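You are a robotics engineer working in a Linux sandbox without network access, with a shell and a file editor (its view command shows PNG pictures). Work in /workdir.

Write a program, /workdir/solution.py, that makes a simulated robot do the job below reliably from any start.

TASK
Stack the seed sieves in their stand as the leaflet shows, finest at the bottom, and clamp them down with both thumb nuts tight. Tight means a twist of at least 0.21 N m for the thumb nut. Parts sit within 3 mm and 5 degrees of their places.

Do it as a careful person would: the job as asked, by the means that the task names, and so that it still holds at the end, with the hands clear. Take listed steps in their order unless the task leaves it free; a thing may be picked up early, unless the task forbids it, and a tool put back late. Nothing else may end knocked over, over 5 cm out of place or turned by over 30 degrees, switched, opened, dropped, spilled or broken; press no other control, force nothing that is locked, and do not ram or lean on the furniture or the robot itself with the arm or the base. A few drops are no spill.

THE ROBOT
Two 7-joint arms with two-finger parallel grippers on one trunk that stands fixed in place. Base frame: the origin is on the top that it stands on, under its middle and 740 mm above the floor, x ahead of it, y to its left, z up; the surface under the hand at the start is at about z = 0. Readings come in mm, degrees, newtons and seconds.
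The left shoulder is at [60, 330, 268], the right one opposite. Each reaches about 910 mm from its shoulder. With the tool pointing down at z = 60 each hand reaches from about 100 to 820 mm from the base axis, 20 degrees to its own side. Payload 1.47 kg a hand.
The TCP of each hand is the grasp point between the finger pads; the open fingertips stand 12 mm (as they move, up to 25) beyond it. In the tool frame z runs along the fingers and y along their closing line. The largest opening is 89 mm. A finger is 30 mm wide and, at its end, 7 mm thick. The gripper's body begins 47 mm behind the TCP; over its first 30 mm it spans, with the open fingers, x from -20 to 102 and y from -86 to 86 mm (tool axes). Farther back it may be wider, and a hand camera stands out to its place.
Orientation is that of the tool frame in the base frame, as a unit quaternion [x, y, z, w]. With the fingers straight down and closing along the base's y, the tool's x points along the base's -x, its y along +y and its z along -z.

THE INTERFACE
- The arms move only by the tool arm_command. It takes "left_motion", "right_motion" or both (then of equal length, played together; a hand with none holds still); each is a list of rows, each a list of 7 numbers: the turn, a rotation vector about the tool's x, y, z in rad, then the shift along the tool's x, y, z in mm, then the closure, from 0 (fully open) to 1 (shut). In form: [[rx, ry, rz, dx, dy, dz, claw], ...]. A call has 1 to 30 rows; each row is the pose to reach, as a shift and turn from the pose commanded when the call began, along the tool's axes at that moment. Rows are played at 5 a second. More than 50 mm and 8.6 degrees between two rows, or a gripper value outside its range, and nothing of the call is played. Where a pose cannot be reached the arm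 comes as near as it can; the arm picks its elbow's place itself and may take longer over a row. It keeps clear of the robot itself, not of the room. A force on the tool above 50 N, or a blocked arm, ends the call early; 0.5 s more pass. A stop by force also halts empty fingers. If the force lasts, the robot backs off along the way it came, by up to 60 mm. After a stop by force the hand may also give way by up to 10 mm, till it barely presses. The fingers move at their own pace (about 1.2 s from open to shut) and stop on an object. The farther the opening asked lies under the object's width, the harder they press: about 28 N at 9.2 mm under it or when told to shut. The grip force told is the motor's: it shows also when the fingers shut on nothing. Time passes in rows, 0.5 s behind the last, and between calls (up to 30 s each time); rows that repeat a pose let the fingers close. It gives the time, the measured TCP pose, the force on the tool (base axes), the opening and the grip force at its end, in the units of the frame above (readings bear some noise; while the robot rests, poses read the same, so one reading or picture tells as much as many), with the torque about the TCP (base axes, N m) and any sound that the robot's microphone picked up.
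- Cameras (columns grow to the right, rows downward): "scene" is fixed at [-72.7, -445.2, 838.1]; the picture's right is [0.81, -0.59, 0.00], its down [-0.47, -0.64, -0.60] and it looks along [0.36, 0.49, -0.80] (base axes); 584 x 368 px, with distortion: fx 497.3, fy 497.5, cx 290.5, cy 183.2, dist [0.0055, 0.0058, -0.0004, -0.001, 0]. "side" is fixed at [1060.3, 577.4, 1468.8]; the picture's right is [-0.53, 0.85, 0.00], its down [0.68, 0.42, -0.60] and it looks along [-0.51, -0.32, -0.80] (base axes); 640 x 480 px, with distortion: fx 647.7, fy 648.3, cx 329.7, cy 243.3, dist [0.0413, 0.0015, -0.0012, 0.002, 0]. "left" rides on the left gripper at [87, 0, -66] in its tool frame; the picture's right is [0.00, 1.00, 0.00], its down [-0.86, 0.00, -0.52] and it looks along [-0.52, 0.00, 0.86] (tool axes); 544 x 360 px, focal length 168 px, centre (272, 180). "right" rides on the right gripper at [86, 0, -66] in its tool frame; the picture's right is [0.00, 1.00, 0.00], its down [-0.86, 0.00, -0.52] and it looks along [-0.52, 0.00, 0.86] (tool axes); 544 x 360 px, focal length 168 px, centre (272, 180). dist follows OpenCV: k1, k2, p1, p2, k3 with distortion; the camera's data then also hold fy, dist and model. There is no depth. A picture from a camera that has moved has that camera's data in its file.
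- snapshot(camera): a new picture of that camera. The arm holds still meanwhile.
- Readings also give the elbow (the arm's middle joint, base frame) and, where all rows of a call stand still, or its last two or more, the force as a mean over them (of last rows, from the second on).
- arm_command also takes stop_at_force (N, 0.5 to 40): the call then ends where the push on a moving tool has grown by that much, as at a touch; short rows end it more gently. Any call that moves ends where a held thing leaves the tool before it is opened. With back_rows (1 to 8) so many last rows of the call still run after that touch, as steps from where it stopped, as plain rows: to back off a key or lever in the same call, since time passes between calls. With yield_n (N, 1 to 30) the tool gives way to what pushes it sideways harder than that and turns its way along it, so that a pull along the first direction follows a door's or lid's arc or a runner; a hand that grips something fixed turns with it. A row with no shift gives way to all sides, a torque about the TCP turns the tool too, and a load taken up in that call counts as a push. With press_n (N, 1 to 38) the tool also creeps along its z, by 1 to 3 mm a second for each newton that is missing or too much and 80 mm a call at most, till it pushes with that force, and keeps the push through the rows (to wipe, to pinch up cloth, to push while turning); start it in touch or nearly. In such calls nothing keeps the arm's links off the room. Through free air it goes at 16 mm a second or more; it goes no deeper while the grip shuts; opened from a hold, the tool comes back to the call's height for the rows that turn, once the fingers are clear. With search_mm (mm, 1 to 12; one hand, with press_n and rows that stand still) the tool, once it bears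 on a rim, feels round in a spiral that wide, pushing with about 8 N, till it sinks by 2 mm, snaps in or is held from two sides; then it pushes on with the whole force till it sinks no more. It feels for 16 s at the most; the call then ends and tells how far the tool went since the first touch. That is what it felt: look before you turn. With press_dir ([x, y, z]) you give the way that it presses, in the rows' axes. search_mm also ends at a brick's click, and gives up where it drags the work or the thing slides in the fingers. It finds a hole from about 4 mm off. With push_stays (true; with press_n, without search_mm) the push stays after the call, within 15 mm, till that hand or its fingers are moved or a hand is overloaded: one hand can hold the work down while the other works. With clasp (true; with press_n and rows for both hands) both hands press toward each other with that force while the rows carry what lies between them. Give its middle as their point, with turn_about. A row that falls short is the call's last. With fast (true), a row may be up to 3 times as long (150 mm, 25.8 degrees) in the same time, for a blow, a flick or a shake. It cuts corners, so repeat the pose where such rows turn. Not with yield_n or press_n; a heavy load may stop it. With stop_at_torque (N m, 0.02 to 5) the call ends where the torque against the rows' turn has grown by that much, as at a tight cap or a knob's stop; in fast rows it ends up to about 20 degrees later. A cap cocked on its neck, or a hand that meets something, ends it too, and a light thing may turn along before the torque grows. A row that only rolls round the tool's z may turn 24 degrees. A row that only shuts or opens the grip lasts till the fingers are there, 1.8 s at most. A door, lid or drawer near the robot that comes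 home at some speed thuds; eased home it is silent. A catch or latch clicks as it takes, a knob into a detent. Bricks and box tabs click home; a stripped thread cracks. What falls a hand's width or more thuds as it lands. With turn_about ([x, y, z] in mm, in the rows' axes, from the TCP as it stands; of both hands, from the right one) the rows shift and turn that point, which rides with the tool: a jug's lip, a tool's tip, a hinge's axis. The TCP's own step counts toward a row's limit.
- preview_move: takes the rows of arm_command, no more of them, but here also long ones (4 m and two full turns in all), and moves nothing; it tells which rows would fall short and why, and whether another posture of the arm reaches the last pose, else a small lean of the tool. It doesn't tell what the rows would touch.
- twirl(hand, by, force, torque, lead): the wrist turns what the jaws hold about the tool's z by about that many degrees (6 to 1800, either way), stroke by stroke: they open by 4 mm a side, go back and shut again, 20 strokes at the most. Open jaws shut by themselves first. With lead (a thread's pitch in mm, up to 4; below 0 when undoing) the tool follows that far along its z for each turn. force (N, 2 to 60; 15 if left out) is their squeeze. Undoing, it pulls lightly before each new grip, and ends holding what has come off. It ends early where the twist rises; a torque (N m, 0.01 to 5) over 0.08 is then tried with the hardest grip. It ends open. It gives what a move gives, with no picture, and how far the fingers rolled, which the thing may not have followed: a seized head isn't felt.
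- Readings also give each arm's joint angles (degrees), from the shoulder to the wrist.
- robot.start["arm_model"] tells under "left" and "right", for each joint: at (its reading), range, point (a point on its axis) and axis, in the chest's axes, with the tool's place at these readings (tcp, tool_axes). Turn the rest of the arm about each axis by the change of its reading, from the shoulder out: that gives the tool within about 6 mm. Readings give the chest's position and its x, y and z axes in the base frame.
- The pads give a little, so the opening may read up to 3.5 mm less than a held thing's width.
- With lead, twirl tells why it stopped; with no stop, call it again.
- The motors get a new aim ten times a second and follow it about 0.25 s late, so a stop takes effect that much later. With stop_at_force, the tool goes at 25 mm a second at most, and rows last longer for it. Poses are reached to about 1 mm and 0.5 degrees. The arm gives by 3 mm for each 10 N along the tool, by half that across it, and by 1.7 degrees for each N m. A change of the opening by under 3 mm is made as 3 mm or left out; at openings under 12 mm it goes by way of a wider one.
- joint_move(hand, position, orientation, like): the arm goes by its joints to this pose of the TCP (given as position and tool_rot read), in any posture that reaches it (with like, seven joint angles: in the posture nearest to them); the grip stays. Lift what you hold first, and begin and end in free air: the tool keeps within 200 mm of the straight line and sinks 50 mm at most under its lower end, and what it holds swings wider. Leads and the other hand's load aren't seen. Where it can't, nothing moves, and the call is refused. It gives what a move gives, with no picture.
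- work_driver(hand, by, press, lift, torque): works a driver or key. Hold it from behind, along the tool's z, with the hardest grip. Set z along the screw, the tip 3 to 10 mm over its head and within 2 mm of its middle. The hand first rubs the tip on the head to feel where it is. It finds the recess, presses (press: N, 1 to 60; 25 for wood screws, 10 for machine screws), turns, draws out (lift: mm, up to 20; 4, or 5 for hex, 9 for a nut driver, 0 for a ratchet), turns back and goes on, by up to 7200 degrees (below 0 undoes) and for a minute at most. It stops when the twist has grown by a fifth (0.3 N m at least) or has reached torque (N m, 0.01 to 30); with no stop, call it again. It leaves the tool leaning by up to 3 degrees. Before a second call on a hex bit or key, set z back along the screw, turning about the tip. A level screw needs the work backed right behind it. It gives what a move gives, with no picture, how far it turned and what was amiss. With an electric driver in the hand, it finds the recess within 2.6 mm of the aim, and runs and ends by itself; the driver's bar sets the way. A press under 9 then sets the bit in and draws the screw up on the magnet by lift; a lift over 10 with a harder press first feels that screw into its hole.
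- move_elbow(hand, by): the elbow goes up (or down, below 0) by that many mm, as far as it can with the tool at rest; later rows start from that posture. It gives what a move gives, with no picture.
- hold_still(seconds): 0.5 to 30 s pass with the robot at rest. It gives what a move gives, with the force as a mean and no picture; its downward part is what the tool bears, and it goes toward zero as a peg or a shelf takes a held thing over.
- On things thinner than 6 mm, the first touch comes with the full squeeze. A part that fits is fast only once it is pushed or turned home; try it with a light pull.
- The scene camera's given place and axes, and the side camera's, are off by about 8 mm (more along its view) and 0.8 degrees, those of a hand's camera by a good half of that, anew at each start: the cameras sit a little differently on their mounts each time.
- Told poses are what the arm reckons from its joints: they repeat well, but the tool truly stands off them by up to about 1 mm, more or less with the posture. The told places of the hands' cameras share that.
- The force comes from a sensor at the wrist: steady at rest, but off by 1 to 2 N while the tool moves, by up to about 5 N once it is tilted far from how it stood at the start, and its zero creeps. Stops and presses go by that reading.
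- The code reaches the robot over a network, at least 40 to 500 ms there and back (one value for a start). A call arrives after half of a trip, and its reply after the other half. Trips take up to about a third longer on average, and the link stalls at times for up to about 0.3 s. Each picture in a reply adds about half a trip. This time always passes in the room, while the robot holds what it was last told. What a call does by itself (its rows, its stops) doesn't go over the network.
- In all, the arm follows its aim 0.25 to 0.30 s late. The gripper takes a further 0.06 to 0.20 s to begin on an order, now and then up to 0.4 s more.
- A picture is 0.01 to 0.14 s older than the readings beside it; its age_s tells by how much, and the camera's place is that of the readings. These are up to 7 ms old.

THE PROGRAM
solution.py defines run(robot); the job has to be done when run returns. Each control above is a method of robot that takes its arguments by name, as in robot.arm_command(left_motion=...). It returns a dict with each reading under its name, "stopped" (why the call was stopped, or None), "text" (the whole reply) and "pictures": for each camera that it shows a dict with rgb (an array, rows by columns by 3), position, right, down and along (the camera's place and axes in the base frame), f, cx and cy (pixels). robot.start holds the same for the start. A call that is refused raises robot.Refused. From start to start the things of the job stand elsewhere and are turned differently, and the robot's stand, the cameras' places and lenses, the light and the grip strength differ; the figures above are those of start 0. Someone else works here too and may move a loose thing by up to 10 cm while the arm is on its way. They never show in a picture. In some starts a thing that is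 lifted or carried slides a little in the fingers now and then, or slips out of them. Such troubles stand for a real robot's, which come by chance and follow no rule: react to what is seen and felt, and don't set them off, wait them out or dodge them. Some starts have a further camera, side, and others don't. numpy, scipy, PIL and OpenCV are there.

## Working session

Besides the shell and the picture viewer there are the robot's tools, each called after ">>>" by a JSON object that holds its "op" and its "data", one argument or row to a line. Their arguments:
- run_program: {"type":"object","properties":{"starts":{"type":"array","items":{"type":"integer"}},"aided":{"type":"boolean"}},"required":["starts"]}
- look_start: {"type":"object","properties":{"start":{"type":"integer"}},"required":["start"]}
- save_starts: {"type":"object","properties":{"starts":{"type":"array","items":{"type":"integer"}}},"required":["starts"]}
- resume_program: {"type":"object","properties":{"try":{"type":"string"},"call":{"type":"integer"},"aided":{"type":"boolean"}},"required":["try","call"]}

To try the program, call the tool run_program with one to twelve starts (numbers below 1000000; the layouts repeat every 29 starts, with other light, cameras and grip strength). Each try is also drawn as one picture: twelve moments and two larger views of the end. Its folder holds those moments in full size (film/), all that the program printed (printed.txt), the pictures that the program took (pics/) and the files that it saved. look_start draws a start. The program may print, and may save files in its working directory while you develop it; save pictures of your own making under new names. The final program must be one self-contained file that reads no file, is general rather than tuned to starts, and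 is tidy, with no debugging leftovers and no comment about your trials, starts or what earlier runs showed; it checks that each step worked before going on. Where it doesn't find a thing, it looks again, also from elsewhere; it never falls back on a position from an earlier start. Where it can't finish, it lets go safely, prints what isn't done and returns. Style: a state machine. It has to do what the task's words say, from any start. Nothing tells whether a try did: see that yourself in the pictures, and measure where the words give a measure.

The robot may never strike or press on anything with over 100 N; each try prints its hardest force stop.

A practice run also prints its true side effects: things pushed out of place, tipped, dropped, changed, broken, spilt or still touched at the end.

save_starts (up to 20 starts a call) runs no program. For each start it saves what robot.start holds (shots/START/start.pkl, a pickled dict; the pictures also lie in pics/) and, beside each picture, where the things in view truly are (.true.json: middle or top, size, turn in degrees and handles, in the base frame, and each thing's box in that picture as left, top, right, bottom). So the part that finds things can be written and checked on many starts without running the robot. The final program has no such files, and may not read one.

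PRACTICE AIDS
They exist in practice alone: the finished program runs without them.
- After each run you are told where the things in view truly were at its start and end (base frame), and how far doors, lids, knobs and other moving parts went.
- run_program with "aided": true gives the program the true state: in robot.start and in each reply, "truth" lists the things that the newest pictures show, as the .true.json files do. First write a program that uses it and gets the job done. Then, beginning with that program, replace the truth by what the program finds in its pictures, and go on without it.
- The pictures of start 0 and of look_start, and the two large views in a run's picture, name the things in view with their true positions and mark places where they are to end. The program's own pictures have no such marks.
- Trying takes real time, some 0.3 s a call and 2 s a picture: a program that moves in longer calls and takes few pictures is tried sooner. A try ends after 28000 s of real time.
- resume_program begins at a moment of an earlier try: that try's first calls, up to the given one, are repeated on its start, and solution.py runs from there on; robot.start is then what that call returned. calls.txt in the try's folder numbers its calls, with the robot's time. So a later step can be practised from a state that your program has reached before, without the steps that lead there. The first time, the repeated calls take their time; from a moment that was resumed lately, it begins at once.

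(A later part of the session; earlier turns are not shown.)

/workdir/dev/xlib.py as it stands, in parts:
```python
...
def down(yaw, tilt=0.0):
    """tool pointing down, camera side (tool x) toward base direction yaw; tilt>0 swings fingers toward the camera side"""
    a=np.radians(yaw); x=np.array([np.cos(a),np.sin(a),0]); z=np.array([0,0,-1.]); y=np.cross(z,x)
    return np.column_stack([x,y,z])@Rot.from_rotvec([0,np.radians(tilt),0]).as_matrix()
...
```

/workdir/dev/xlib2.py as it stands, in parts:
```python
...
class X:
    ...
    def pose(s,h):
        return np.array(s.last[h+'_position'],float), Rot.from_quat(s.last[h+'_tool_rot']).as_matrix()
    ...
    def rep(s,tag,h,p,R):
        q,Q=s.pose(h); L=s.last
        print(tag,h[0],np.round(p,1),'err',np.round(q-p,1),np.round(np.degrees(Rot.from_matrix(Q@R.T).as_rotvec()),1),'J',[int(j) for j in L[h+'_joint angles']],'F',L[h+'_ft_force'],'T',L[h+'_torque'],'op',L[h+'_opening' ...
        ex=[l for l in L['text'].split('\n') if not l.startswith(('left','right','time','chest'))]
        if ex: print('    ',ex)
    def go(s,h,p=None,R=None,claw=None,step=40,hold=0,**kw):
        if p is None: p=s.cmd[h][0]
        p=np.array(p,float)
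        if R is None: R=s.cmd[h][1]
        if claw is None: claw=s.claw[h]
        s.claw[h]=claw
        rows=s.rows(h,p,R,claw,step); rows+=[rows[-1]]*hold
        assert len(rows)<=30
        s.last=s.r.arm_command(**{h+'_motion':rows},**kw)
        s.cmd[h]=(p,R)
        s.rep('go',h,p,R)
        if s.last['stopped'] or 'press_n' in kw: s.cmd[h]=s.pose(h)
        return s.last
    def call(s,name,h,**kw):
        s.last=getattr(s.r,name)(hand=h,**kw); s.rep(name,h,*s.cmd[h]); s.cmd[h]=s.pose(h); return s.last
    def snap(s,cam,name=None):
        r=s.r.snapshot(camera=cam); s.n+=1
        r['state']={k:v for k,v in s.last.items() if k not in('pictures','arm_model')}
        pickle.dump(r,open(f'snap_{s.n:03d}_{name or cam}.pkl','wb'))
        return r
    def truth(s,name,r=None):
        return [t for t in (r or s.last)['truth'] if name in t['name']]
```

>>> {"op": "run_program", "data": {
  "starts": [0],
  "aided": true
}}

```text
start 0: the program ran to its end; ended at 142 s after 114 calls; force stops 0; side effects: none; picture: runs/007_start0/film.png
truly, at the start (base frame, mm): catch pan middle [223.0, -302.0, 18.0], turned 163.0 degrees; blue seed sieve middle [220.0, 357.0, 18.0], turned -31.0 degrees; green seed sieve middle [411.0, -99.0, 18.0], turned -44.0 degrees; yellow seed sieve middle [446.0, 312.0, 18.0], turned 69.0 degrees; red seed sieve middle [272.0, -130.0, 18.0], turned -56.0 degrees; sieve lid middle [143.0, 189.0, 18.0], turned 20.0 degrees; clamp bar middle [381.0, 50.0, 7.0], turned -84.0 degrees; thumb nut middle [55.0, -126.0, 12.0], turned 141.0 degrees; thumb nut middle [359.0, 356.0, 12.0], turned -163.0 degrees; seed sieve leaflet middle [604.0, 22.0, 133.0], turned -94.0 degrees; sieve stand middle [270.0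, 50.0, 100.0], turned -90.0 degrees
truly, at the end (base frame, mm): catch pan middle [196.0, -320.0, 18.0], turned 164.0 degrees; blue seed sieve middle [220.0, 357.0, 18.0], turned -31.0 degrees; green seed sieve middle [270.0, 50.0, 34.0], turned -45.0 degrees; yellow seed sieve middle [446.0, 312.0, 18.0], turned 69.0 degrees; red seed sieve middle [269.0, 50.0, 64.0], turned -55.0 degrees; sieve lid middle [143.0, 189.0, 18.0], turned 20.0 degrees; clamp bar middle [381.0, 50.0, 7.0], turned -84.0 degrees; thumb nut middle [55.0, -126.0, 12.0], turned 141.0 degrees; thumb nut middle [359.0, 356.0, 12.0], turned -163.0 degrees; sieve stand middle [270.0, 50.0, 100.0], turned -90.0 degrees
p_z': [0.0, 36.0]}]
go l [300. 350. 300.] err [ 2.3  0.8 32.6] [-0.3  0.3 -0.1] J [73, -71, -35, 133, -35, 110, -75] F [0.2, -0.1, -0.4] T [0.02, 0.03, 0.0] op 88.9 None t 120.0
red
go r [ 272. -130.  260.] err [0.3 0.8 0.2] [-0.4  0.1 -0.2] J [120, -69, -48, 139, -44, 98, -30] F [0.1, -0.4, 0.3] T [0.05, 0.02, 0.0] op 88.9 None t 121.8
go r [ 272. -130.   80.] err [ 0.  -0.6  0. ] [-0.2  0.1 -0.2] J [117, -72, -76, 156, -71, 79, -27] F [-0.4, 0.0, 0.1] T [-0.01, -0.04, 0.0] op 88.9 None t 123.3
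go r [ 272. -130.   28.] err [ 0.7 -0.4  0.5] [-0.1  0.1 -0.2] J [120, -71, -88, 157, -81, 73, -25] F [0.0, 0.0, 0.0] T [-0.01, 0.0, 0.0] op 88.9 None t 124.8
go r [ 272. -130.   28.] err [ 0.7 -0.1  0.6] [-0.2 -0.  -0.1] J [120, -71, -88, 157, -81, 73, -25] F [0.0, -0.3, 0.4] T [0.03, -0.02, 0.0] op 78.1 None t 126.6
go r [ 272. -130.  260.] err [0.4 0.2 0.1] [-0.2 -0.  -0.1] J [120, -69, -47, 139, -44, 98, -30] F [0.3, -0.2, -0.1] T [0.04, 0.04, -0.01] op 78.1 None t 128.6
go r [270.  50. 260.] err [1.3 0.2 0. ] [-0.1 -0.1 -0.2] J [153, -46, -70, 116, -43, 85, -25] F [0.1, -0.1, -0.5] T [0.01, 0.01, 0.0] op 78.1 None t 130.2
go r [270.  50. 182.] err [0.3 0.2 0.9] [-0.1 -0.1 -0.2] J [155, -48, -78, 124, -49, 75, -23] F [0.1, -0.3, -0.3] T [0.03, 0.01, 0.01] op 78.1 None t 131.3
[{'name': 'red seed sieve', 'centre': [270.0, 50.0, 172.0], 'size': [78.0, 78.0, 36.0], 'yaw': -56.0, 'tilt': 0, 'foot_top_z': [154.0, 190.0]}]
go r [270.  50. 174.] err [0.7 0.  0.4] [-0.1 -0.1 -0.2] J [155, -49, -79, 125, -50, 74, -22] F [0.0, -0.1, -0.4] T [0.01, 0.01, 0.0] op 78.1 None t 132.2
go r [270.  50. 154.] err [1.  0.4 0.3] [-0.1 -0.1 -0.2] J [156, -49, -82, 127, -52, 71, -22] F [0.4, -0.1, -0.2] T [0.01, 0.06, 0.0] op 78.1 None t 136.7
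[{'name': 'red seed sieve', 'centre': [271.0, 50.0, 144.0], 'size': [78.0, 78.0, 36.0], 'yaw': -56.0, 'tilt': 0, 'foot_top_z': [126.0, 162.0]}]
go r [270.  50. 154.] err [1.  0.4 0.3] [-0.1 -0.1 -0.2] J [156, -49, -82, 127, -52, 71, -22] F [0.1, -0.2, -0.1] T [0.02, 0.02, 0.0] op 88.9 None t 138.0
go r [270.  50. 260.] err [0.6 0.2 0.7] [ 0.1 -0.1 -0.2] J [153, -46, -70, 116, -43, 84, -25] F [0.4, 0.0, 0.1] T [-0.01, 0.05, -0.01] op 88.9 None t 139.2
[{'name': 'red seed sieve', 'centre': [269.0, 50.0, 64.0], 'size': [78.0, 78.0, 36.0], 'yaw': -55.0, 'tilt': 0, 'foot_top_z': [46.0, 82.0]}]
go r [ 300. -350.  300.] err [0.  0.4 0.8] [ 0.1 -0.1 -0.2] J [96, -92, -34, 136, -45, 126, -55] F [0.0, -0.2, 0.1] T [0.02, -0.01, 0.0] op 88.9 None t 142.1
```

```bash
cd /workdir; cut -c1-260 runs/007_start0/printed.txt | head -75
```

```text
go l [300. 350. 300.] err [-0.8  0.  -0.1] [-0.2  0.  -0.1] J [17, -50, -14, 143, -10, 86, -113] F [0.0, 0.2, -0.6] T [-0.02, 0.01, 0.0] op 88.9 None t 2.3
go r [ 300. -300.  300.] err [-0.2 -0.2 -0.1] [ 0.1 -0.1 -0.2] J [49, -55, -26, 142, -21, 90, -88] F [0.0, -0.3, -0.3] T [0.04, 0.0, -0.01] op 88.9 None t 4.5
go r [ 300. -300.  300.] err [ 0.  -0.1 -0.2] [0.1 0.1 0. ] J [49, -55, -26, 142, -21, 90, -88] F [0.0, 0.0, -0.1] T [0.0, 0.0, 0.0] op 88.9 None t 5.3
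go r [ 300. -300.  300.] err [ 0.  -0.1 -0.2] [0.1 0.1 0. ] J [49, -55, -26, 142, -21, 90, -88] F [0.2, -0.3, -0.1] T [0.04, 0.03, 0.0] op 88.9 None t 6.0
go r [ 300.3 -300.   300. ] err [-0.3 -0.1 -0.2] [0.1 0.1 0. ] J [49, -55, -26, 142, -21, 90, -88] F [0.0, 0.2, -0.2] T [-0.02, 0.0, 0.0] op 88.9 None t 6.8
go r [ 300.6 -300.   300. ] err [ 0.2 -0.8 -0.4] [0.1 0.1 0. ] J [49, -55, -26, 142, -21, 90, -88] F [-0.1, 0.1, -0.1] T [-0.02, -0.01, 0.0] op 88.9 None t 7.6
go r [ 300.9 -300.   300. ] err [-0.2 -0.7 -0.4] [0.1 0.1 0. ] J [49, -55, -26, 142, -21, 90, -88] F [0.1, -0.2, 0.0] T [0.03, 0.02, 0.0] op 88.9 None t 8.4
go r [ 301.2 -300.   300. ] err [ 0.1  0.1 -0.2] [0.1 0.1 0. ] J [49, -55, -26, 142, -21, 90, -88] F [0.0, 0.2, 0.2] T [-0.03, 0.0, 0.0] op 88.9 None t 9.2
go r [ 301.5 -300.   300. ] err [ 0.9 -0.4 -0.4] [0.1 0.1 0. ] J [49, -55, -26, 142, -21, 90, -88] F [-0.2, -0.2, 0.1] T [0.04, -0.03, 0.0] op 88.9 None t 10.0
go r [ 301.2 -300.   300. ] err [ 0.3  0.1 -0.2] [0.1 0.1 0. ] J [49, -55, -26, 142, -21, 90, -88] F [-0.2, 0.2, -0.2] T [-0.03, -0.03, 0.0] op 88.9 None t 10.8
go r [ 300.9 -300.   300. ] err [ 0.5  0.1 -0.3] [0.1 0.1 0. ] J [49, -55, -26, 142, -21, 90, -88] F [-0.2, 0.0, -0.1] T [0.0, -0.04, 0.0] op 88.9 None t 11.5
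go r [ 300.6 -300.   300. ] err [ 0.6 -0.2 -0.3] [0.1 0.1 0. ] J [49, -55, -26, 142, -21, 90, -88] F [-0.2, 0.2, 0.0] T [-0.02, -0.03, 0.01] op 88.9 None t 12.4
go r [ 300.3 -300.   300. ] err [ 0.5 -0.7 -0.2] [0.1 0.1 0. ] J [49, -55, -26, 142, -21, 90, -88] F [0.0, 0.0, -0.2] T [-0.01, 0.01, 0.0] op 88.9 None t 13.2
go r [ 300. -300.  300.] err [-0.2  0.1 -0.3] [0.1 0.1 0. ] J [49, -55, -26, 142, -21, 90, -88] F [0.2, 0.1, 0.1] T [-0.02, 0.03, 0.0] op 88.9 None t 14.0
go r [ 300.  -299.5  300. ] err [-0.2 -0.5 -0.2] [0.1 0.1 0. ] J [49, -55, -26, 142, -21, 90, -88] F [-0.1, 0.0, 0.1] T [0.0, -0.02, 0.0] op 88.9 None t 14.8
go r [ 300. -299.  300.] err [ 0.8 -0.2 -0.4] [0.1 0.1 0. ] J [49, -55, -26, 142, -21, 90, -88] F [0.1, 0.2, -0.1] T [-0.03, 0.01, 0.0] op 88.9 None t 15.5
go r [ 300.  -298.5  300. ] err [ 0.7 -0.8 -0.4] [0.1 0.1 0. ] J [49, -55, -26, 142, -21, 90, -88] F [0.1, -0.1, 0.4] T [0.01, 0.02, 0.0] op 88.9 None t 16.3
go r [ 300. -299.  300.] err [ 0.7 -0.3 -0.4] [0.1 0.1 0. ] J [49, -55, -26, 142, -21, 90, -88] F [0.1, 0.1, 0.2] T [-0.02, 0.01, 0.0] op 88.9 None t 17.1
go r [ 300.  -299.5  300. ] err [ 0.7  0.2 -0.4] [0.1 0.1 0. ] J [49, -55, -26, 142, -21, 90, -88] F [0.0, 0.0, 0.2] T [-0.01, 0.0, 0.0] op 88.9 None t 17.9
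go r [ 300. -300.  300.] err [-0.1  0.  -0.4] [0.1 0.1 0. ] J [49, -55, -26, 142, -21, 90, -88] F [-0.1, -0.2, -0.1] T [0.03, -0.02, 0.0] op 88.9 None t 18.7
go r [ 300. -300.  295.] err [ 0.1 -0.2  0.2] [0.1 0.1 0. ] J [49, -55, -26, 143, -21, 89, -88] F [0.1, -0.2, 0.3] T [0.03, 0.01, 0.0] op 88.9 None t 19.5
go r [ 300. -300.  290.] err [ 0.3  0.  -0.3] [0.1 0.1 0. ] J [48, -56, -26, 144, -21, 89, -88] F [0.1, 0.0, 0.0] T [0.0, 0.01, 0.0] op 88.9 None t 20.3
go r [ 300. -300.  285.] err [ 0.2  0.1 -0.3] [0.1 0.1 0. ] J [48, -56, -26, 144, -21, 88, -88] F [0.0, -0.2, 0.1] T [0.03, 0.0, 0.0] op 88.9 None t 21.1
go r [ 300. -300.  280.] err [0.4 0.2 0.2] [0.1 0.1 0. ] J [48, -56, -27, 145, -22, 87, -88] F [0.1, -0.2, 0.1] T [0.02, 0.01, 0.0] op 88.9 None t 21.8
pan
go r [ 223. -302.  260.] err [ 0.1  0.2 -0.7] [-0.1 -0.1  0. ] J [44, -73, -19, 156, -18, 95, -84] F [0.1, -0.2, 0.0] T [0.03, 0.02, 0.0] op 88.9 None t 22.8
go r [ 223. -302.   80.] err [-0.1  0.  -0.1] [0.4 0.3 0. ] J [50, -91, -62, 180, -62, 91, -70] F [0.0, -0.3, 0.6] T [0.04, -0.02, 0.0] op 88.9 None t 24.5
go r [ 223. -302.   28.] err [ 1.7  0.1 26.9] [0.1 0.2 0. ] J [55, -115, -84, 181, -83, 115, -65] F [-0.1, -0.2, -0.1] T [0.02, -0.02, 0.0] op 88.9 None t 25.8
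go r [ 223. -302.   28.] err [ 3.5  1.1 32. ] [ 0.3 -0.3 -0.2] J [56, -116, -82, 180, -81, 115, -64] F [3.2, 2.6, 18.2] T [0.05, -0.14, 0.01] op 0.0 None t 28.5
go r [ 223. -302.  260.] err [   1.9   -0.3 -126.8] [-0.1  0.1 -0.2] J [67, -102, -51, 173, -53, 106, -60] F [0.0, -0.1, 0.0] T [0.01, 0.01, -0.01] op 0.0 stopped in row 3 (right hand): the held thing left the tool; the commanded pose is now the measured one t
     ['stopped in row 3 (right hand): the held thing left the tool; the commanded pose is now the measured one']
go r [270.  50. 260.] err [ 0.4 -0.1  1. ] [ 0.2  0.  -0. ] J [147, -35, -70, 117, -34, 78, -33] F [0.3, -0.3, 0.1] T [0.03, 0.05, 0.0] op 0.0 None t 32.4
go r [270.  50.  62.] err [-0.2  0.1  0.9] [ 0.   0.3 -0. ] J [166, -38, -104, 132, -50, 50, -24] F [0.2, -0.4, 0.0] T [0.07, 0.02, 0.01] op 0.0 None t 34.1
[{'name': 'catch pan', 'centre': [196.0, -320.0, 18.0], 'size': [78.0, 78.0, 36.0], 'yaw': 164.0, 'tilt': 0, 'foot_top_z': [0.0, 36.0]}]
go r [270.  50.  54.] err [-0.4  0.1  0.5] [ 0.2  0.  -0. ] J [167, -38, -105, 132, -52, 49, -24] F [0.2, -0.2, 0.1] T [0.04, 0.03, 0.0] op 0.0 None t 35.0
go r [270.  50.  34.] err [-0.5  0.1  6.5] [ 0.2  0.  -0. ] J [169, -39, -108, 132, -54, 47, -22] F [-0.1, -0.1, 0.8] T [-0.02, 0.0, 0.0] op 0.0 stopped in row 16 (right hand): the force on the tool changed by as much as was asked; the commanded pose now lies 
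     ["stopped in row 16 (right hand): the force on the tool changed by as much as was asked; the commanded pose now lies on the row's line, as far along as the tool got"]
[{'name': 'catch pan', 'centre': [196.0, -320.0, 18.0], 'size': [78.0, 78.0, 36.0], 'yaw': 164.0, 'tilt': 0, 'foot_top_z': [0.0, 36.0]}]
go r [269.5  50.1  40.5] err [ 0.5 -0.4 -0.3] [0. 0. 0.] J [169, -39, -108, 132, -54, 47, -22] F [0.2, -0.1, 0.1] T [0.02, 0.03, 0.0] op 88.9 None t 41.1
go r [270.  50. 260.] err [-0.3  0.1  0.4] [ 0.2  0.  -0. ] J [146, -35, -70, 118, -33, 77, -33] F [0.0, 0.0, 0.0] T [-0.01, 0.01, -0.01] op 88.9 None t 42.8
[{'name': 'catch pan', 'centre': [196.0, -320.0, 18.0], 'size': [78.0, 78.0, 36.0], 'yaw': 164.0, 'tilt': 0, 'foot_top_z': [0.0, 36.0]}]
go r [ 300. -350.  300.] err [1.  1.  0.1] [0. 0. 0.] J [89, -87, -36, 136, -44, 121, -60] F [0.1, -0.3, -0.1] T [0.04, 0.01, 0.0] op 88.9 None t 46.5
blue
go l [220. 357. 260.] err [-0.3 -0.1 -0.6] [-0.  -0.2 -0.2] J [13, -71, -12, 157, -12, 93, -113] F [0.3, 0.2, -0.2] T [-0.03, 0.05, 0.0] op 88.9 None t 47.7
go l [220. 357.  80.] err [-0.3 -1.2  0.1] [-0.5 -0.  -0.1] J [33, -99, -65, 181, -65, 99, -87] F [0.0, -0.1, -0.1] T [0.02, 0.0, 0.01] op 88.9 None t 49.4
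go l [220. 357.  28.] err [ 1.5 -0.7 33.6] [-0.3  0.2 -0.2] J [37, -115, -80, 181, -79, 115, -83] F [-0.1, 0.1, -0.2] T [-0.01, -0.01, 0.0] op 88.9 None t 50.5
go l [220. 357.  28.] err [ 1.5 -0.7 33.5] [-0.3  0.2 -0.3] J [37, -115, -80, 181, -79, 115, -83] F [-0.1, 0.2, -0.3] T [-0.04, -0.01, 0.0] op 0.0 None t 53.0
go l [220. 357. 260.] err [ 2.6  0.2 33.9] [-0.1  0.2 -0.3] J [60, -84, -26, 147, -28, 112, -76] F [0.0, 0.2, -0.7] T [-0.03, 0.01, -0.01] op 0.0 None t 54.9
go l [270.  50. 260.] err [ 1.6  0.1 34.1] [ 0.   0.4 -0.2] J [84, -28, -26, 129, -11, 76, -57] F [0.4, 0.0, 0.1] T [-0.01, 0.07, 0.0] op 0.0 None t 57.1
go l [270.  50.  92.] err [ 0.5  0.1 34.1] [ 0.   0.4 -0.1] J [83, -15, -30, 149, -10, 45, -60] F [-0.2, 0.1, -0.3] T [-0.02, -0.01, 0.0] op 0.0 None t 58.8
[{'name': 'blue seed sieve', 'centre': [220.0, 357.0, 18.0], 'size': [78.0, 78.0, 36.0], 'yaw': -31.0, 'tilt': 0, 'foot_top_z': [0.0, 36.0]}]
go l [270.  50.  84.] err [ 0.5 -0.4 34.5] [-0.2  0.3 -0.1] J [83, -14, -30, 150, -10, 43, -61] F [0.1, 0.3, -0.3] T [-0.04, 0.02, 0.0] op 0.0 None t 59.7
go l [270.  50.  64.] err [ 0.3 -0.2 33.8] [-0.2  0.3 -0.1] J [83, -11, -31, 151, -9, 38, -62] F [0.1, 0.1, -0.1] T [-0.02, 0.02, 0.0] op 0.0 None t 64.2
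[{'name': 'blue seed sieve', 'centre': [220.0, 357.0, 18.0], 'size': [78.0, 78.0, 36.0], 'yaw': -31.0, 'tilt': 0, 'foot_top_z': [0.0, 36.0]}]
go l [270.  50.  64.] err [ 0.3 -0.2 33.7] [-0.2  0.3 -0.1] J [83, -11, -31, 151, -9, 38, -62] F [0.1, 0.0, 0.0] T [-0.01, 0.01, 0.0] op 88.9 None t 66.5
go l [270.  50. 260.] err [ 1.5  0.6 33.7] [-0.3  0.2 -0.1] J [84, -28, -25, 130, -12, 76, -57] F [0.6, -0.2, -0.1] T [0.02, 0.09, 0.0] op 88.9 None t 68.1
[{'name': 'blue seed sieve', 'centre': [220.0, 357.0, 18.0], 'size': [78.0, 78.0, 36.0], 'yaw': -31.0, 'tilt': 0, 'foot_top_z': [0.0, 36.0]}]
go l [300. 350. 300.] err [ 2.8  0.8 32.9] [-0.3  0.2 -0.1] J [64, -66, -34, 134, -31, 105, -82] F [0.3, 0.1, -0.3] T [-0.01, 0.05, 0.0] op 88.9 None t 70.5
green
go r [411. -99. 260.] err [-0.2  0.4  0.3] [ 0.1  0.1 -0.2] J [129, -60, -65, 118, -52, 94, -45] F [0.1, -0.1, -0.2] T [0.01, 0.02, 0.0] op 88.9 None t 73.3
go r [411. -99.  80.] err [ 1.   0.4 -0.2] [ 0.1  0.1 -0.2] J [131, -67, -88, 131, -71, 76, -40] F [0.0, 0.0, 0.0] T [0.0, 0.0, 0.0] op 88.9 None t 75.7
go r [411. -99.  28.] err [0.  0.2 0.1] [ 0.1  0.1 -0.2] J [133, -69, -95, 132, -78, 72, -38] F [0.0, 0.1, 0.0] T [-0.03, 0.01, 0.01] op 88.9 None t 77.1
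go r [411. -99.  28.] err [ 0.5 -0.2  0.4] [ 0.1  0.1 -0.2] J [133, -69, -95, 132, -78, 72, -38] F [0.1, 0.0, 0.4] T [-0.02, 0.02, 0.01] op 77.7 None t 79.1
go r [411. -99. 260.] err [0.3 0.7 0.5] [0.  0.3 0. ] J [129, -59, -65, 117, -52, 94, -46] F [0.1, 0.1, -0.5] T [-0.01, 0.03, 0.0] op 77.7 None t 81.0
go r [270.  50. 260.] err [0.1 0.6 0.3] [ 0.   0.3 -0.2] J [154, -47, -70, 116, -44, 85, -25] F [-0.1, -0.1, -0.1] T [0.0, -0.02, 0.0] op 77.7 None t 82.9
go r [270.  50. 122.] err [ 0.1 -0.5 -0.6] [-0.   0.2  0. ] J [158, -51, -87, 128, -56, 68, -20] F [-0.2, -0.2, -0.7] T [0.01, -0.03, 0.0] op 77.7 None t 84.4
[{'name': 'green seed sieve', 'centre': [270.0, 50.0, 111.0], 'size': [78.0, 78.0, 36.0], 'yaw': -44.0, 'tilt': 0, 'foot_top_z': [93.0, 129.0]}]
go r [270.  50. 114.] err [0.3 0.  0.2] [ 0.1  0.1 -0.2] J [158, -51, -88, 129, -57, 67, -20] F [0.0, 0.0, -0.3] T [0.0, 0.01, 0.0] op 77.7 None t 85.3
go r [270.  50.  94.] err [0.6 0.1 0.2] [ 0.1  0.1 -0.2] J [160, -51, -91, 129, -59, 65, -19] F [0.0, 0.0, -0.3] T [0.0, 0.0, 0.0] op 77.7 None t 89.9
[{'name': 'green seed sieve', 'centre': [270.0, 51.0, 84.0], 'size': [78.0, 78.0, 36.0], 'yaw': -44.0, 'tilt': 0, 'foot_top_z': [66.0, 102.0]}]
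go r [270.  50.  94.] err [0.6 0.  0.2] [ 0.1  0.1 -0.2] J [160, -51, -91, 129, -59, 65, -19] F [0.1, -0.1, 0.2] T [0.0, 0.02, 0.01] op 88.9 None t 91.8
go r [270.  50. 260.] err [ 0.  -0.2  0.5] [0.1 0.2 0. ] J [153, -47, -70, 116, -44, 85, -25] F [-0.1, -0.2, 0.1] T [0.02, -0.01, 0.0] op 88.9 None t 93.3
[{'name': 'green seed sieve', 'centre': [270.0, 50.0, 34.0], 'size': [78.0, 78.0, 36.0], 'yaw': -45.0, 'tilt': 0, 'foot_top_z': [16.0, 52.0]}]
go r [ 300. -350.  300.] err [0.  0.6 0.4] [ 0.2  0.1 -0.2] J [96, -92, -35, 135, -45, 126, -55] F [0.1, 0.1, -0.1] T [-0.02, 0.02, 0.0] op 88.9 None t 96.2
yellow
```

```bash
cd /workdir; sed -i "s/if not l.startswith(('left','right','time','chest'))/if not l.startswith(('left_','right_','time','chest','left joints allow','right joints allow'))/" dev/xlib2.py
cat > solution.py <<'E'
import sys; sys.path.insert(0,'/workdir/dev')
from xlib2 import *
def pv(x,h,ways):
    p0,R0=x.cmd[h]
    rows=[[*map(float,Rot.from_matrix(R0.T@R).as_rotvec()),*map(float,R0.T@(np.array(p)-p0)),0.] for p,R in ways]
    return x.r.preview_move(**{h+'_motion':rows})['text']
def run(robot):
    x=X(robot)
    x.go('left',[330,350,300],down(238))
    x.go('right',[330,-300,300],down(150))
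    B=np.array([60,-330.])
    for c in [(71,-224),(120,-204),(173,-406),(223,-302),(55,-126)]:
        c=np.array(c,float); u=(c-B)/np.linalg.norm(c-B); az=np.degrees(np.arctan2(u[1],u[0]))
        for dy in (180,150,120,90):
          for tilt in (0,15,30,45):
            R=down(az+dy,tilt)
            c1=B+u*280
            t=pv(x,'right',[([*c1,260],down(az+90)),([*c1,260],R),(np.array([*c,28])-R[:,2]*100+[0,0,20],R),([*c,80],R),([*c,28],R)])
            print(c,dy,tilt,t)
    for c in [(71,-224),(120,-204),(223,-302),(55,-126)]:
        for yaw in (180,270,330,360):
            R=down(yaw)
            print('L',c,yaw,pv(x,'left',[([300,0,280],down(270)),([*c,280],R),([*c,28],R)]))
    x.go('right',[223,-302,200],down(150)); x.go('right',[230,-280,60],down(150)); x.go('right',[200,-280,60],down(150)); print(x.last['text'])
E
```

```text
(no output)
```

>>> {"op": "run_program", "data": {
  "starts": [11],
  "aided": true
}}

```text
start 11: the program ran to its end; ended at 24 s after 101 calls; force stops 0; side effects: none; picture: runs/008_start11/film.png
truly, at the start (base frame, mm): catch pan middle [434.0, -341.0, 18.0], turned -47.0 degrees; blue seed sieve middle [316.0, 223.0, 18.0], turned -98.0 degrees; green seed sieve middle [440.0, -210.0, 18.0], turned -129.0 degrees; yellow seed sieve middle [436.0, 156.0, 18.0], turned 158.0 degrees; red seed sieve middle [293.0, -211.0, 18.0], turned -129.0 degrees; sieve lid middle [116.0, -141.0, 18.0], turned -97.0 degrees; clamp bar middle [169.0, 135.0, 7.0], turned 174.0 degrees; thumb nut middle [71.0, -224.0, 12.0], turned 114.0 degrees; thumb nut middle [484.0, 343.0, 12.0], turned 9.0 degrees; seed sieve leaflet middle [647.0, -112.0, 133.0], turned -82.0 degrees; sieve stand middle [320.0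, 0.0, 100.0], turned -90.0 degrees
truly, at the end (base frame, mm): catch pan middle [434.0, -341.0, 18.0], turned -47.0 degrees; blue seed sieve middle [316.0, 223.0, 18.0], turned -98.0 degrees; green seed sieve middle [440.0, -210.0, 18.0], turned -129.0 degrees; yellow seed sieve middle [436.0, 156.0, 18.0], turned 158.0 degrees; red seed sieve middle [293.0, -211.0, 18.0], turned -129.0 degrees; sieve lid middle [116.0, -141.0, 18.0], turned -97.0 degrees; clamp bar middle [169.0, 135.0, 7.0], turned 174.0 degrees; thumb nut middle [71.0, -224.0, 12.0], turned 114.0 degrees; thumb nut middle [484.0, 343.0, 12.0], turned 9.0 degrees; sieve stand middle [320.0, 0.0, 100.0], turned -90.0 degrees
ort by 49.0 mm and 14.0 degrees; no clear posture reaches the last pose from here; it does with the tool turned by [-11.0, 11.0, 0.0] degrees about the base axes)
L (223, -302) 270 left hand would fall short: row 2, 3 (row 2: the arm would meet the other arm; short by 49.0 mm and 0.0 degrees; no clear posture reaches the last pose from here; it does with the tool turned by [-15.0, 0.0, 0.0] degrees about the base axes)
L (223, -302) 330 left hand would fall short: row 2, 3 (row 2: the arm would meet the other arm; short by 49.0 mm and 10.0 degrees; another posture of the arm reaches the last pose)
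L (223, -302) 360 left hand would fall short: row 2, 3 (row 2: the arm would meet the other arm; short by 50.0 mm and 14.0 degrees; another posture of the arm reaches the last pose)
L (55, -126) 180 every row is in reach
L (55, -126) 270 every row is in reach
L (55, -126) 330 every row is in reach
L (55, -126) 360 every row is in reach
go r [ 223. -302.  200.] err [ 0.5  0.4 -0.3] [-0.2 -0.3 -0. ] J [46, -79, -25, 166, -25, 90, -109] F [0.1, -0.4, 0.1] T [0.05, 0.02, 0.02] op 88.8 None t 21.5
go r [ 230. -280.   60.] err [-0.2 -0.1  0. ] [-0.1  0.1 -0. ] J [54, -75, -64, 181, -64, 74, -94] F [-0.2, -0.1, -0.2] T [0.02, -0.03, 0.02] op 88.8 None t 23.0
go r [ 200. -280.   60.] err [16.8  1.   0.7] [ 0.1  0.2 -0.1] J [64, -115, -80, 181, -80, 115, -84] F [0.0, -0.2, 0.0] T [0.04, 0.0, 0.01] op 88.8 None t 24.4
     ['right hand out of reach, approached as far as the arm can: row 1 (row 1: joint 2, 4 at its end (1 is at the shoulder); short by 16.0 mm and 0.0 degrees)']
time: 24.4
left_position: [330.2, 350.1, 299.4]
left_tool_rot: [-0.485, 0.875, 0.001, 0.001]
left_ft_force: [0.3, 0.3, 0.2]
left_torque: [-0.04, 0.05, 0.0]
left_opening: 88.8
left_grip_force: 0.1
left_joint angles: [17.3, -43.6, -15.0, 140.2, -10.6, 82.5, -114.3]
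left_elbow: [-94.0, 392.1, 515.0]
right_position: [216.8, -279.0, 60.7]
right_tool_rot: [0.26, 0.966, 0.0, -0.002]
right_ft_force: [0.0, -0.2, 0.0]
right_torque: [0.04, 0.0, 0.01]
right_opening: 88.8
right_grip_force: 0.1
right_joint angles: [64.6, -115.2, -80.8, 181.0, -80.1, 115.1, -84.1]
right_elbow: [-8.1, -595.1, 151.1]
right hand out of reach, approached as far as the arm can: row 1 (row 1: joint 2, 4 at its end (1 is at the shoulder); short by 16.0 mm and 0.0 degrees)
right joints allow a turn about the tool's z of: [260.0, -20.0]
chest position: [0.1, 0.1, 267.8]
chest axes: [[1.0, 0.0001, 0.0], [-0.0001, 1.0, 0.0], [0.0, 0.0, 1.0]]
```

```bash
cd /workdir; sed 's/right hand would fall short: //; s/(1 is at the shoulder)//; s/another posture of the arm reaches the last pose/AP/; s/every row is in reach/OK/' runs/008_start11/printed.txt | cut -c1-170 | head -100
```

```text
go l [330. 350. 300.] err [-0.5  0.1  0. ] [-0.1 -0.3 -0.1] J [17, -44, -15, 140, -10, 82, -114] F [0.0, 0.4, 0.3] T [-0.06, 0.01, 0.0] op 88.8 None t 2.3
go r [ 330. -300.  300.] err [-0.6 -0.5 -0.3] [ 0.  -0.4 -0.1] J [56, -53, -32, 139, -25, 89, -114] F [0.0, -0.2, 0.0] T [0.03, 0.01, 0.01] op 88.8 None t 3.8
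[  71. -224.] 180 0 row 3, 4, 5 (row 3: the arm would meet the robot's body; short by 92.0 mm and 0.0 degrees; no clear posture reaches the last pose from here)
[  71. -224.] 180 15 row 3, 4, 5 (row 3: the arm would meet the robot's body; short by 35.0 mm and 0.0 degrees; no clear posture reaches the last pose from here; it does 
[  71. -224.] 180 30 row 4, 5 (row 4: the arm would meet the robot's body; short by 22.0 mm and 0.0 degrees; no clear posture reaches the last pose from here; it does wit
[  71. -224.] 180 45 row 2 (row 2: joint 7 at its end ; short by 0.0 mm and 6.0 degrees; AP)
[  71. -224.] 150 0 row 3, 4, 5 (row 3: the arm would meet the robot's body; short by 62.0 mm and 0.0 degrees; no clear posture reaches the last pose from here; it does w
[  71. -224.] 150 15 row 3, 4, 5 (row 3: the arm would meet the robot's body; short by 12.0 mm and 0.0 degrees; no clear posture reaches the last pose from here; it does 
[  71. -224.] 150 30 row 4, 5 (row 4: the arm would meet the robot's body; short by 22.0 mm and 0.0 degrees; no clear posture reaches the last pose from here; it does wit
[  71. -224.] 150 45 row 4, 5 (row 4: the arm would meet the robot's body; short by 4.0 mm and 0.0 degrees; AP)
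[  71. -224.] 120 0 row 3, 4, 5 (row 3: the arm would meet the robot's body; short by 31.0 mm and 0.0 degrees; no clear posture reaches the last pose from here)
[  71. -224.] 120 15 row 4, 5 (row 4: the arm would meet the robot's body; short by 33.0 mm and 0.0 degrees; no clear posture reaches the last pose from here)
[  71. -224.] 120 30 row 4, 5 (row 4: the arm would meet the robot's body; short by 26.0 mm and 0.0 degrees; no clear posture reaches the last pose from here)
[  71. -224.] 120 45 row 4, 5 (row 4: the arm would meet the robot's body; short by 26.0 mm and 0.0 degrees; no clear posture reaches the last pose from here)
[  71. -224.] 90 0 row 3, 4, 5 (row 3: the arm would meet the robot's body; short by 53.0 mm and 0.0 degrees; no clear posture reaches the last pose from here)
[  71. -224.] 90 15 row 3, 4, 5 (row 3: the arm would meet the robot's body; short by 42.0 mm and 0.0 degrees; no clear posture reaches the last pose from here)
[  71. -224.] 90 30 row 3, 4, 5 (row 3: the arm would meet the robot's body; short by 6.0 mm and 0.0 degrees; no clear posture reaches the last pose from here)
[  71. -224.] 90 45 row 4, 5 (row 4: the arm would meet the robot's body; short by 63.0 mm and 0.0 degrees; no clear posture reaches the last pose from here)
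[ 120. -204.] 180 0 row 3, 4, 5 (row 3: the arm would meet the robot's body; short by 59.0 mm and 0.0 degrees; no clear posture reaches the last pose from here; it does w
[ 120. -204.] 180 15 row 4, 5 (row 4: the arm would meet the robot's body; short by 26.0 mm and 0.0 degrees; no clear posture reaches the last pose from here; it does wit
[ 120. -204.] 180 30 OK
[ 120. -204.] 180 45 OK
[ 120. -204.] 150 0 row 3, 4, 5 (row 3: the arm would meet the robot's body; short by 10.0 mm and 0.0 degrees; no clear posture reaches the last pose from here; it does w
[ 120. -204.] 150 15 OK
[ 120. -204.] 150 30 OK
[ 120. -204.] 150 45 OK
[ 120. -204.] 120 0 row 4, 5 (row 4: joint 2, 4 at its end ; short by 21.0 mm and 0.0 degrees; no clear posture reaches the last pose from here; it does with the tool tur
[ 120. -204.] 120 15 OK
[ 120. -204.] 120 30 OK
[ 120. -204.] 120 45 OK
[ 120. -204.] 90 0 row 3, 4, 5 (row 3: the arm would meet the robot's body; short by 13.0 mm and 0.0 degrees; no clear posture reaches the last pose from here; it does wi
[ 120. -204.] 90 15 row 3, 4, 5 (row 3: the arm would meet the robot's body; short by 4.0 mm and 0.0 degrees; no clear posture reaches the last pose from here; it does wi
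[ 120. -204.] 90 30 row 4, 5 (row 4: the arm would meet the robot's body; short by 28.0 mm and 0.0 degrees; no clear posture reaches the last pose from here; it does with
[ 120. -204.] 90 45 row 4, 5 (row 4: the arm would meet the robot's body; short by 5.0 mm and 0.0 degrees; no clear posture reaches the last pose from here; it does with 
[ 173. -406.] 180 0 row 3, 4, 5 (row 3: the arm would meet the robot's body; short by 64.0 mm and 0.0 degrees; no clear posture reaches the last pose from here; it does w
[ 173. -406.] 180 15 row 4, 5 (row 4: the arm would meet the robot's body; short by 26.0 mm and 0.0 degrees; no clear posture reaches the last pose from here; it does wit
[ 173. -406.] 180 30 OK
[ 173. -406.] 180 45 OK
[ 173. -406.] 150 0 row 3, 4, 5 (row 3: the arm would meet the robot's body; short by 16.0 mm and 0.0 degrees; no clear posture reaches the last pose from here; it does w
[ 173. -406.] 150 15 row 5 (row 5: the arm would meet the robot's body; short by 52.0 mm and 0.0 degrees; no clear posture reaches the last pose from here; it does with t
[ 173. -406.] 150 30 OK
[ 173. -406.] 150 45 OK
[ 173. -406.] 120 0 row 4, 5 (row 4: joint 2, 4 at its end ; short by 24.0 mm and 0.0 degrees; no clear posture reaches the last pose from here; it does with the tool tur
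[ 173. -406.] 120 15 OK
[ 173. -406.] 120 30 OK
[ 173. -406.] 120 45 OK
[ 173. -406.] 90 0 row 3, 4, 5 (row 3: the arm would meet the robot's body; short by 14.0 mm and 0.0 degrees; no clear posture reaches the last pose from here; it does wi
[ 173. -406.] 90 15 row 3, 4, 5 (row 3: the arm would meet the robot's body; short by 5.0 mm and 0.0 degrees; no clear posture reaches the last pose from here; it does wi
[ 173. -406.] 90 30 row 4, 5 (row 4: the arm would meet the robot's body; short by 28.0 mm and 0.0 degrees; no clear posture reaches the last pose from here; it does with
[ 173. -406.] 90 45 row 4, 5 (row 4: the arm would meet the robot's body; short by 20.0 mm and 0.0 degrees; no clear posture reaches the last pose from here; it does with
[ 223. -302.] 180 0 row 3, 4, 5 (row 3: the arm would meet the robot's body; short by 28.0 mm and 0.0 degrees; no clear posture reaches the last pose from here; it does w
[ 223. -302.] 180 15 OK
[ 223. -302.] 180 30 OK
[ 223. -302.] 180 45 OK
[ 223. -302.] 150 0 row 5 (row 5: joint 2, 4 at its end ; short by 27.0 mm and 0.0 degrees; AP)
[ 223. -302.] 150 15 OK
[ 223. -302.] 150 30 OK
[ 223. -302.] 150 45 OK
[ 223. -302.] 120 0 row 5 (row 5: joint 2, 4 at its end ; short by 27.0 mm and 0.0 degrees; AP)
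[ 223. -302.] 120 15 OK
[ 223. -302.] 120 30 OK
[ 223. -302.] 120 45 OK
[ 223. -302.] 90 0 row 5 (row 5: joint 2, 4 at its end ; short by 27.0 mm and 0.0 degrees; no clear posture reaches the last pose from here; it does with the tool turned 
[ 223. -302.] 90 15 row 5 (row 5: the arm would meet the robot's body; short by 4.0 mm and 0.0 degrees; no clear posture reaches the last pose from here; it does with the
[ 223. -302.] 90 30 OK
[ 223. -302.] 90 45 OK
[  55. -126.] 180 0 OK
[  55. -126.] 180 15 OK
[  55. -126.] 180 30 OK
[  55. -126.] 180 45 row 2, 3, 4, 5 (row 2: joint 7 at its end ; short by 0.0 mm and 6.0 degrees; no clear posture reaches the last pose from here; it does with the tool 
[  55. -126.] 150 0 OK
[  55. -126.] 150 15 OK
[  55. -126.] 150 30 OK
[  55. -126.] 150 45 OK
[  55. -126.] 120 0 OK
[  55. -126.] 120 15 OK
[  55. -126.] 120 30 OK
[  55. -126.] 120 45 OK
[  55. -126.] 90 0 OK
[  55. -126.] 90 15 OK
[  55. -126.] 90 30 OK
[  55. -126.] 90 45 OK
L (71, -224) 180 left hand would fall short: row 2, 3 (row 2: the arm would meet the other arm; short by 18.0 mm and 5.0 degrees; no clear posture reaches the last pose f
L (71, -224) 270 left hand would fall short: row 3 (row 3: the arm would meet the other arm; short by 231.0 mm and 0.0 degrees; no clear posture reaches the last pose fro
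L (71, -224) 330 left hand would fall short: row 2, 3 (row 2: the arm would meet the other arm; short by 29.0 mm and 5.0 degrees; no clear posture reaches the last pose f
L (71, -224) 360 left hand would fall short: row 2, 3 (row 2: the arm would meet the other arm; short by 23.0 mm and 6.0 degrees; no clear posture reaches the last pose f
L (120, -204) 180 left hand would fall short: row 3 (row 3: the arm would meet the other arm; short by 206.0 mm and 0.0 degrees; no clear posture reaches the last pose fr
L (120, -204) 270 left hand would fall short: row 3 (row 3: the arm would meet the other arm; short by 218.0 mm and 0.0 degrees; no clear posture reaches the last pose fr
L (120, -204) 330 left hand would fall short: row 3 (row 3: the arm would meet the other arm; short by 214.0 mm and 0.0 degrees; no clear posture reaches the last pose fr
L (120, -204) 360 left hand would fall short: row 3 (row 3: the arm would meet the other arm; short by 206.0 mm and 0.0 degrees; no clear posture reaches the last pose fr
L (223, -302) 180 left hand would fall short: row 2, 3 (row 2: the arm would meet the other arm; short by 49.0 mm and 14.0 degrees; no clear posture reaches the last pose
L (223, -302) 270 left hand would fall short: row 2, 3 (row 2: the arm would meet the other arm; short by 49.0 mm and 0.0 degrees; no clear posture reaches the last pose 
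L (223, -302) 330 left hand would fall short: row 2, 3 (row 2: the arm would meet the other arm; short by 49.0 mm and 10.0 degrees; AP)
L (223, -302) 360 left hand would fall short: row 2, 3 (row 2: the arm would meet the other arm; short by 50.0 mm and 14.0 degrees; AP)
L (55, -126) 180 OK
L (55, -126) 270 OK
L (55, -126) 330 OK
L (55, -126) 360 OK
go r [ 223. -302.  200.] err [ 0.5  0.4 -0.3] [-0.2 -0.3 -0. ] J [46, -79, -25, 166, -25, 90, -109] F [0.1, -0.4, 0.1] T [0.05, 0.02, 0.02] op 88.8 None t 21.5
go r [ 230. -280.   60.] err [-0.2 -0.1  0. ] [-0.1  0.1 -0. ] J [54, -75, -64, 181, -64, 74, -94] F [-0.2, -0.1, -0.2] T [0.02, -0.03, 0.02] op 88.8 None t 23.0
```

```bash
cd /workdir; python3 - <<'E'
s=open('dev/xlib2.py').read()
s=s.replace("""        print(tag,h[0],np.round(p,1),'err',np.round(q-p,1),np.round(np.degrees(Rot.from_matrix(Q@R.T).as_rotvec()),1),'J',[int(j) for j in L[h+'_joint angles']],'F',L[h+'_ft_force'],'T',L[h+'_torque'],'op',L[h+'_opening'],L['stopped'],'t',L['time'])""",
"""        if s.quiet and not L['stopped'] and np.linalg.norm(q-p)<2: return
        print(tag,h[0],'at',np.round(q,1),'err',np.round(q-p,1),'j7',L[h+'_joint angles'][6],'F',L[h+'_ft_force'],'T',L[h+'_torque'],'op',L[h+'_opening'],'STOP' if L['stopped'] else '')""")
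s=s.replace("if ex: print('    ',ex)","ex=[l for l in ex if 'by as much as was asked' not in l]\n        if ex: print('    ',ex)")
s=s.replace("s.n=0","s.n=0; s.quiet=True")
s=s.replace("if s.last['stopped'] or 'press_n' in kw: s.cmd[h]=s.pose(h)","""if s.last['stopped'] and "row's line" in s.last['stopped']:
            q=s.pose(h)[0]; u=(p-p0)/np.linalg.norm(p-p0); s.cmd[h]=(p0+u*((q-p0)@u),R)
        elif s.last['stopped'] or 'press_n' in kw or 'out of reach' in s.last['text']: s.cmd[h]=s.pose(h)""")
s=s.replace("        rows=s.rows(h,p,R,claw,step);","        p0=s.cmd[h][0]; rows=s.rows(h,p,R,claw,step);")
s+='''
    def tr(s,name,cam):
        r=s.snap(cam,name.replace(' ','_')); print('   truth',[(t['centre'],t['yaw'],t['tilt'],t['foot_top_z'],{k:v for k,v in t.items() if k not in('name','centre','yaw','tilt','foot_top_z','size','box')}) for t in s.truth(name,r)])
'''
open('dev/xlib2.py','w').write(s)
E
cat > solution.py <<'E'
import sys; sys.path.insert(0,'/workdir/dev')
from xlib2 import *
def run(robot):
    x=X(robot)
    T={n:x.truth(n,robot.start) for n in('pan','blue','green','yellow','red','lid','bar','nut','stand')}
    S=np.array(T['stand'][0]['centre'][:2])
    park={'left':([330,400,300],down(238)),'right':([330,-400,300],down(122))}
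    for h in park: x.go(h,*park[h])
    bot=16
    for n,h in[('pan','right'),('blue','left'),('green','right'),('yellow','left'),('red','right'),('lid','left')]:
        print(n)
        g=37 if n=='lid' else 28
        c=np.array(T[n][0]['centre'][:2]); R=down(122 if h=='right' else 238)
        x.go(h,[*c,260],R); x.go(h,[*c,80],claw=0.5 if n=='lid' else 0); x.snap(h,n+'_look'); x.go(h,[*c,g],step=15); x.go(h,claw=1,hold=3); x.snap(h,n+'_held'); print(x.last[h+'_opening'])
        x.go(h,[*c,260]); x.go(h,[*S,260]); x.go(h,[*S,bot+g+20]); x.tr(n,h)
        for off in ([(4,0),(3,0),(2,0),(1.5,0),(1,0),(-1.5,0),(-2,0),(-3,0),(0,2),(0,-2)] if n in('pan','blue') else [])+[(0,0)]:
            x.go(h,[*(S+off),bot+g+11]);
            x.go(h,[*(S+off),bot+g-5],step=2,stop_at_force=4)
        x.tr(n,h)
        x.go(h,claw=0.5 if n=='lid' else 0,hold=1); x.go(h,[*S,260]); x.tr(n,h)
        x.go(h,*park[h])
        bot+=30
    h='left'; b=T['bar'][0]; c=np.array(b['centre'][:2]); yaw=b['yaw']%180+180
    R=down(yaw); x.go(h,[*c,260],R); x.go(h,[*c,80],claw=0.4); x.snap(h,'bar_look'); x.go(h,[*c,27],step=15); x.go(h,claw=1,hold=3); x.snap(h,'bar_held'); print(x.last[h+'_opening'])
    x.go(h,[*c,260]); x.go(h,[*S,260],down(270)); x.go(h,[*S,237]); x.tr('bar',h)
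    for off in [(3,0),(2,0),(1.5,0),(1,0),(-1,0),(-1.5,0),(-2,0),(0,1.5),(0,-1.5),(0,0)]:
        x.go(h,[*(S+off),232]);
        x.go(h,[*(S+off),195],step=2,stop_at_force=4)
    x.tr('bar',h)
    x.go(h,claw=0.4,hold=1); x.go(h,[*S,270]); x.tr('bar',h); x.go(h,*park[h])
    for t in T['nut']:
        c=np.array(t['centre'][:2]); h='left' if c[1]>0 else 'right'; R=down(270 if h=='left' else 90); Q=S+[0,57 if h=='left' else -57]
        x.go(h,[*c,260],R); x.go(h,[*c,80],claw=0.4); x.snap(h,'nut_look'); x.go(h,[*c,30],step=15); x.go(h,claw=1,hold=3); x.snap(h,'nut_held'); print(x.last[h+'_opening'])
        x.go(h,[*c,260]); x.go(h,[*Q,260]); x.go(h,[*Q,238]); x.tr('nut',h)
        for off in [(4,0),(3,0),(2,0),(1,0),(-2,0),(0,0)]:
            x.go(h,[*(Q+off),235]);
            x.go(h,[*(Q+off),215],step=1,stop_at_force=4)
        x.tr('nut',h)
        x.quiet=False
        for k in range(3):
            x.call('twirl',h,by=1080,lead=1.25,torque=0.3); print(x.last['text'].split('\n')[-3:]); x.tr('nut',h)
        x.quiet=True
        x.go(h,claw=0.3,hold=1); x.go(h,[*Q,280]); x.go(h,*park[h])
E
```

```text
(no output)
```

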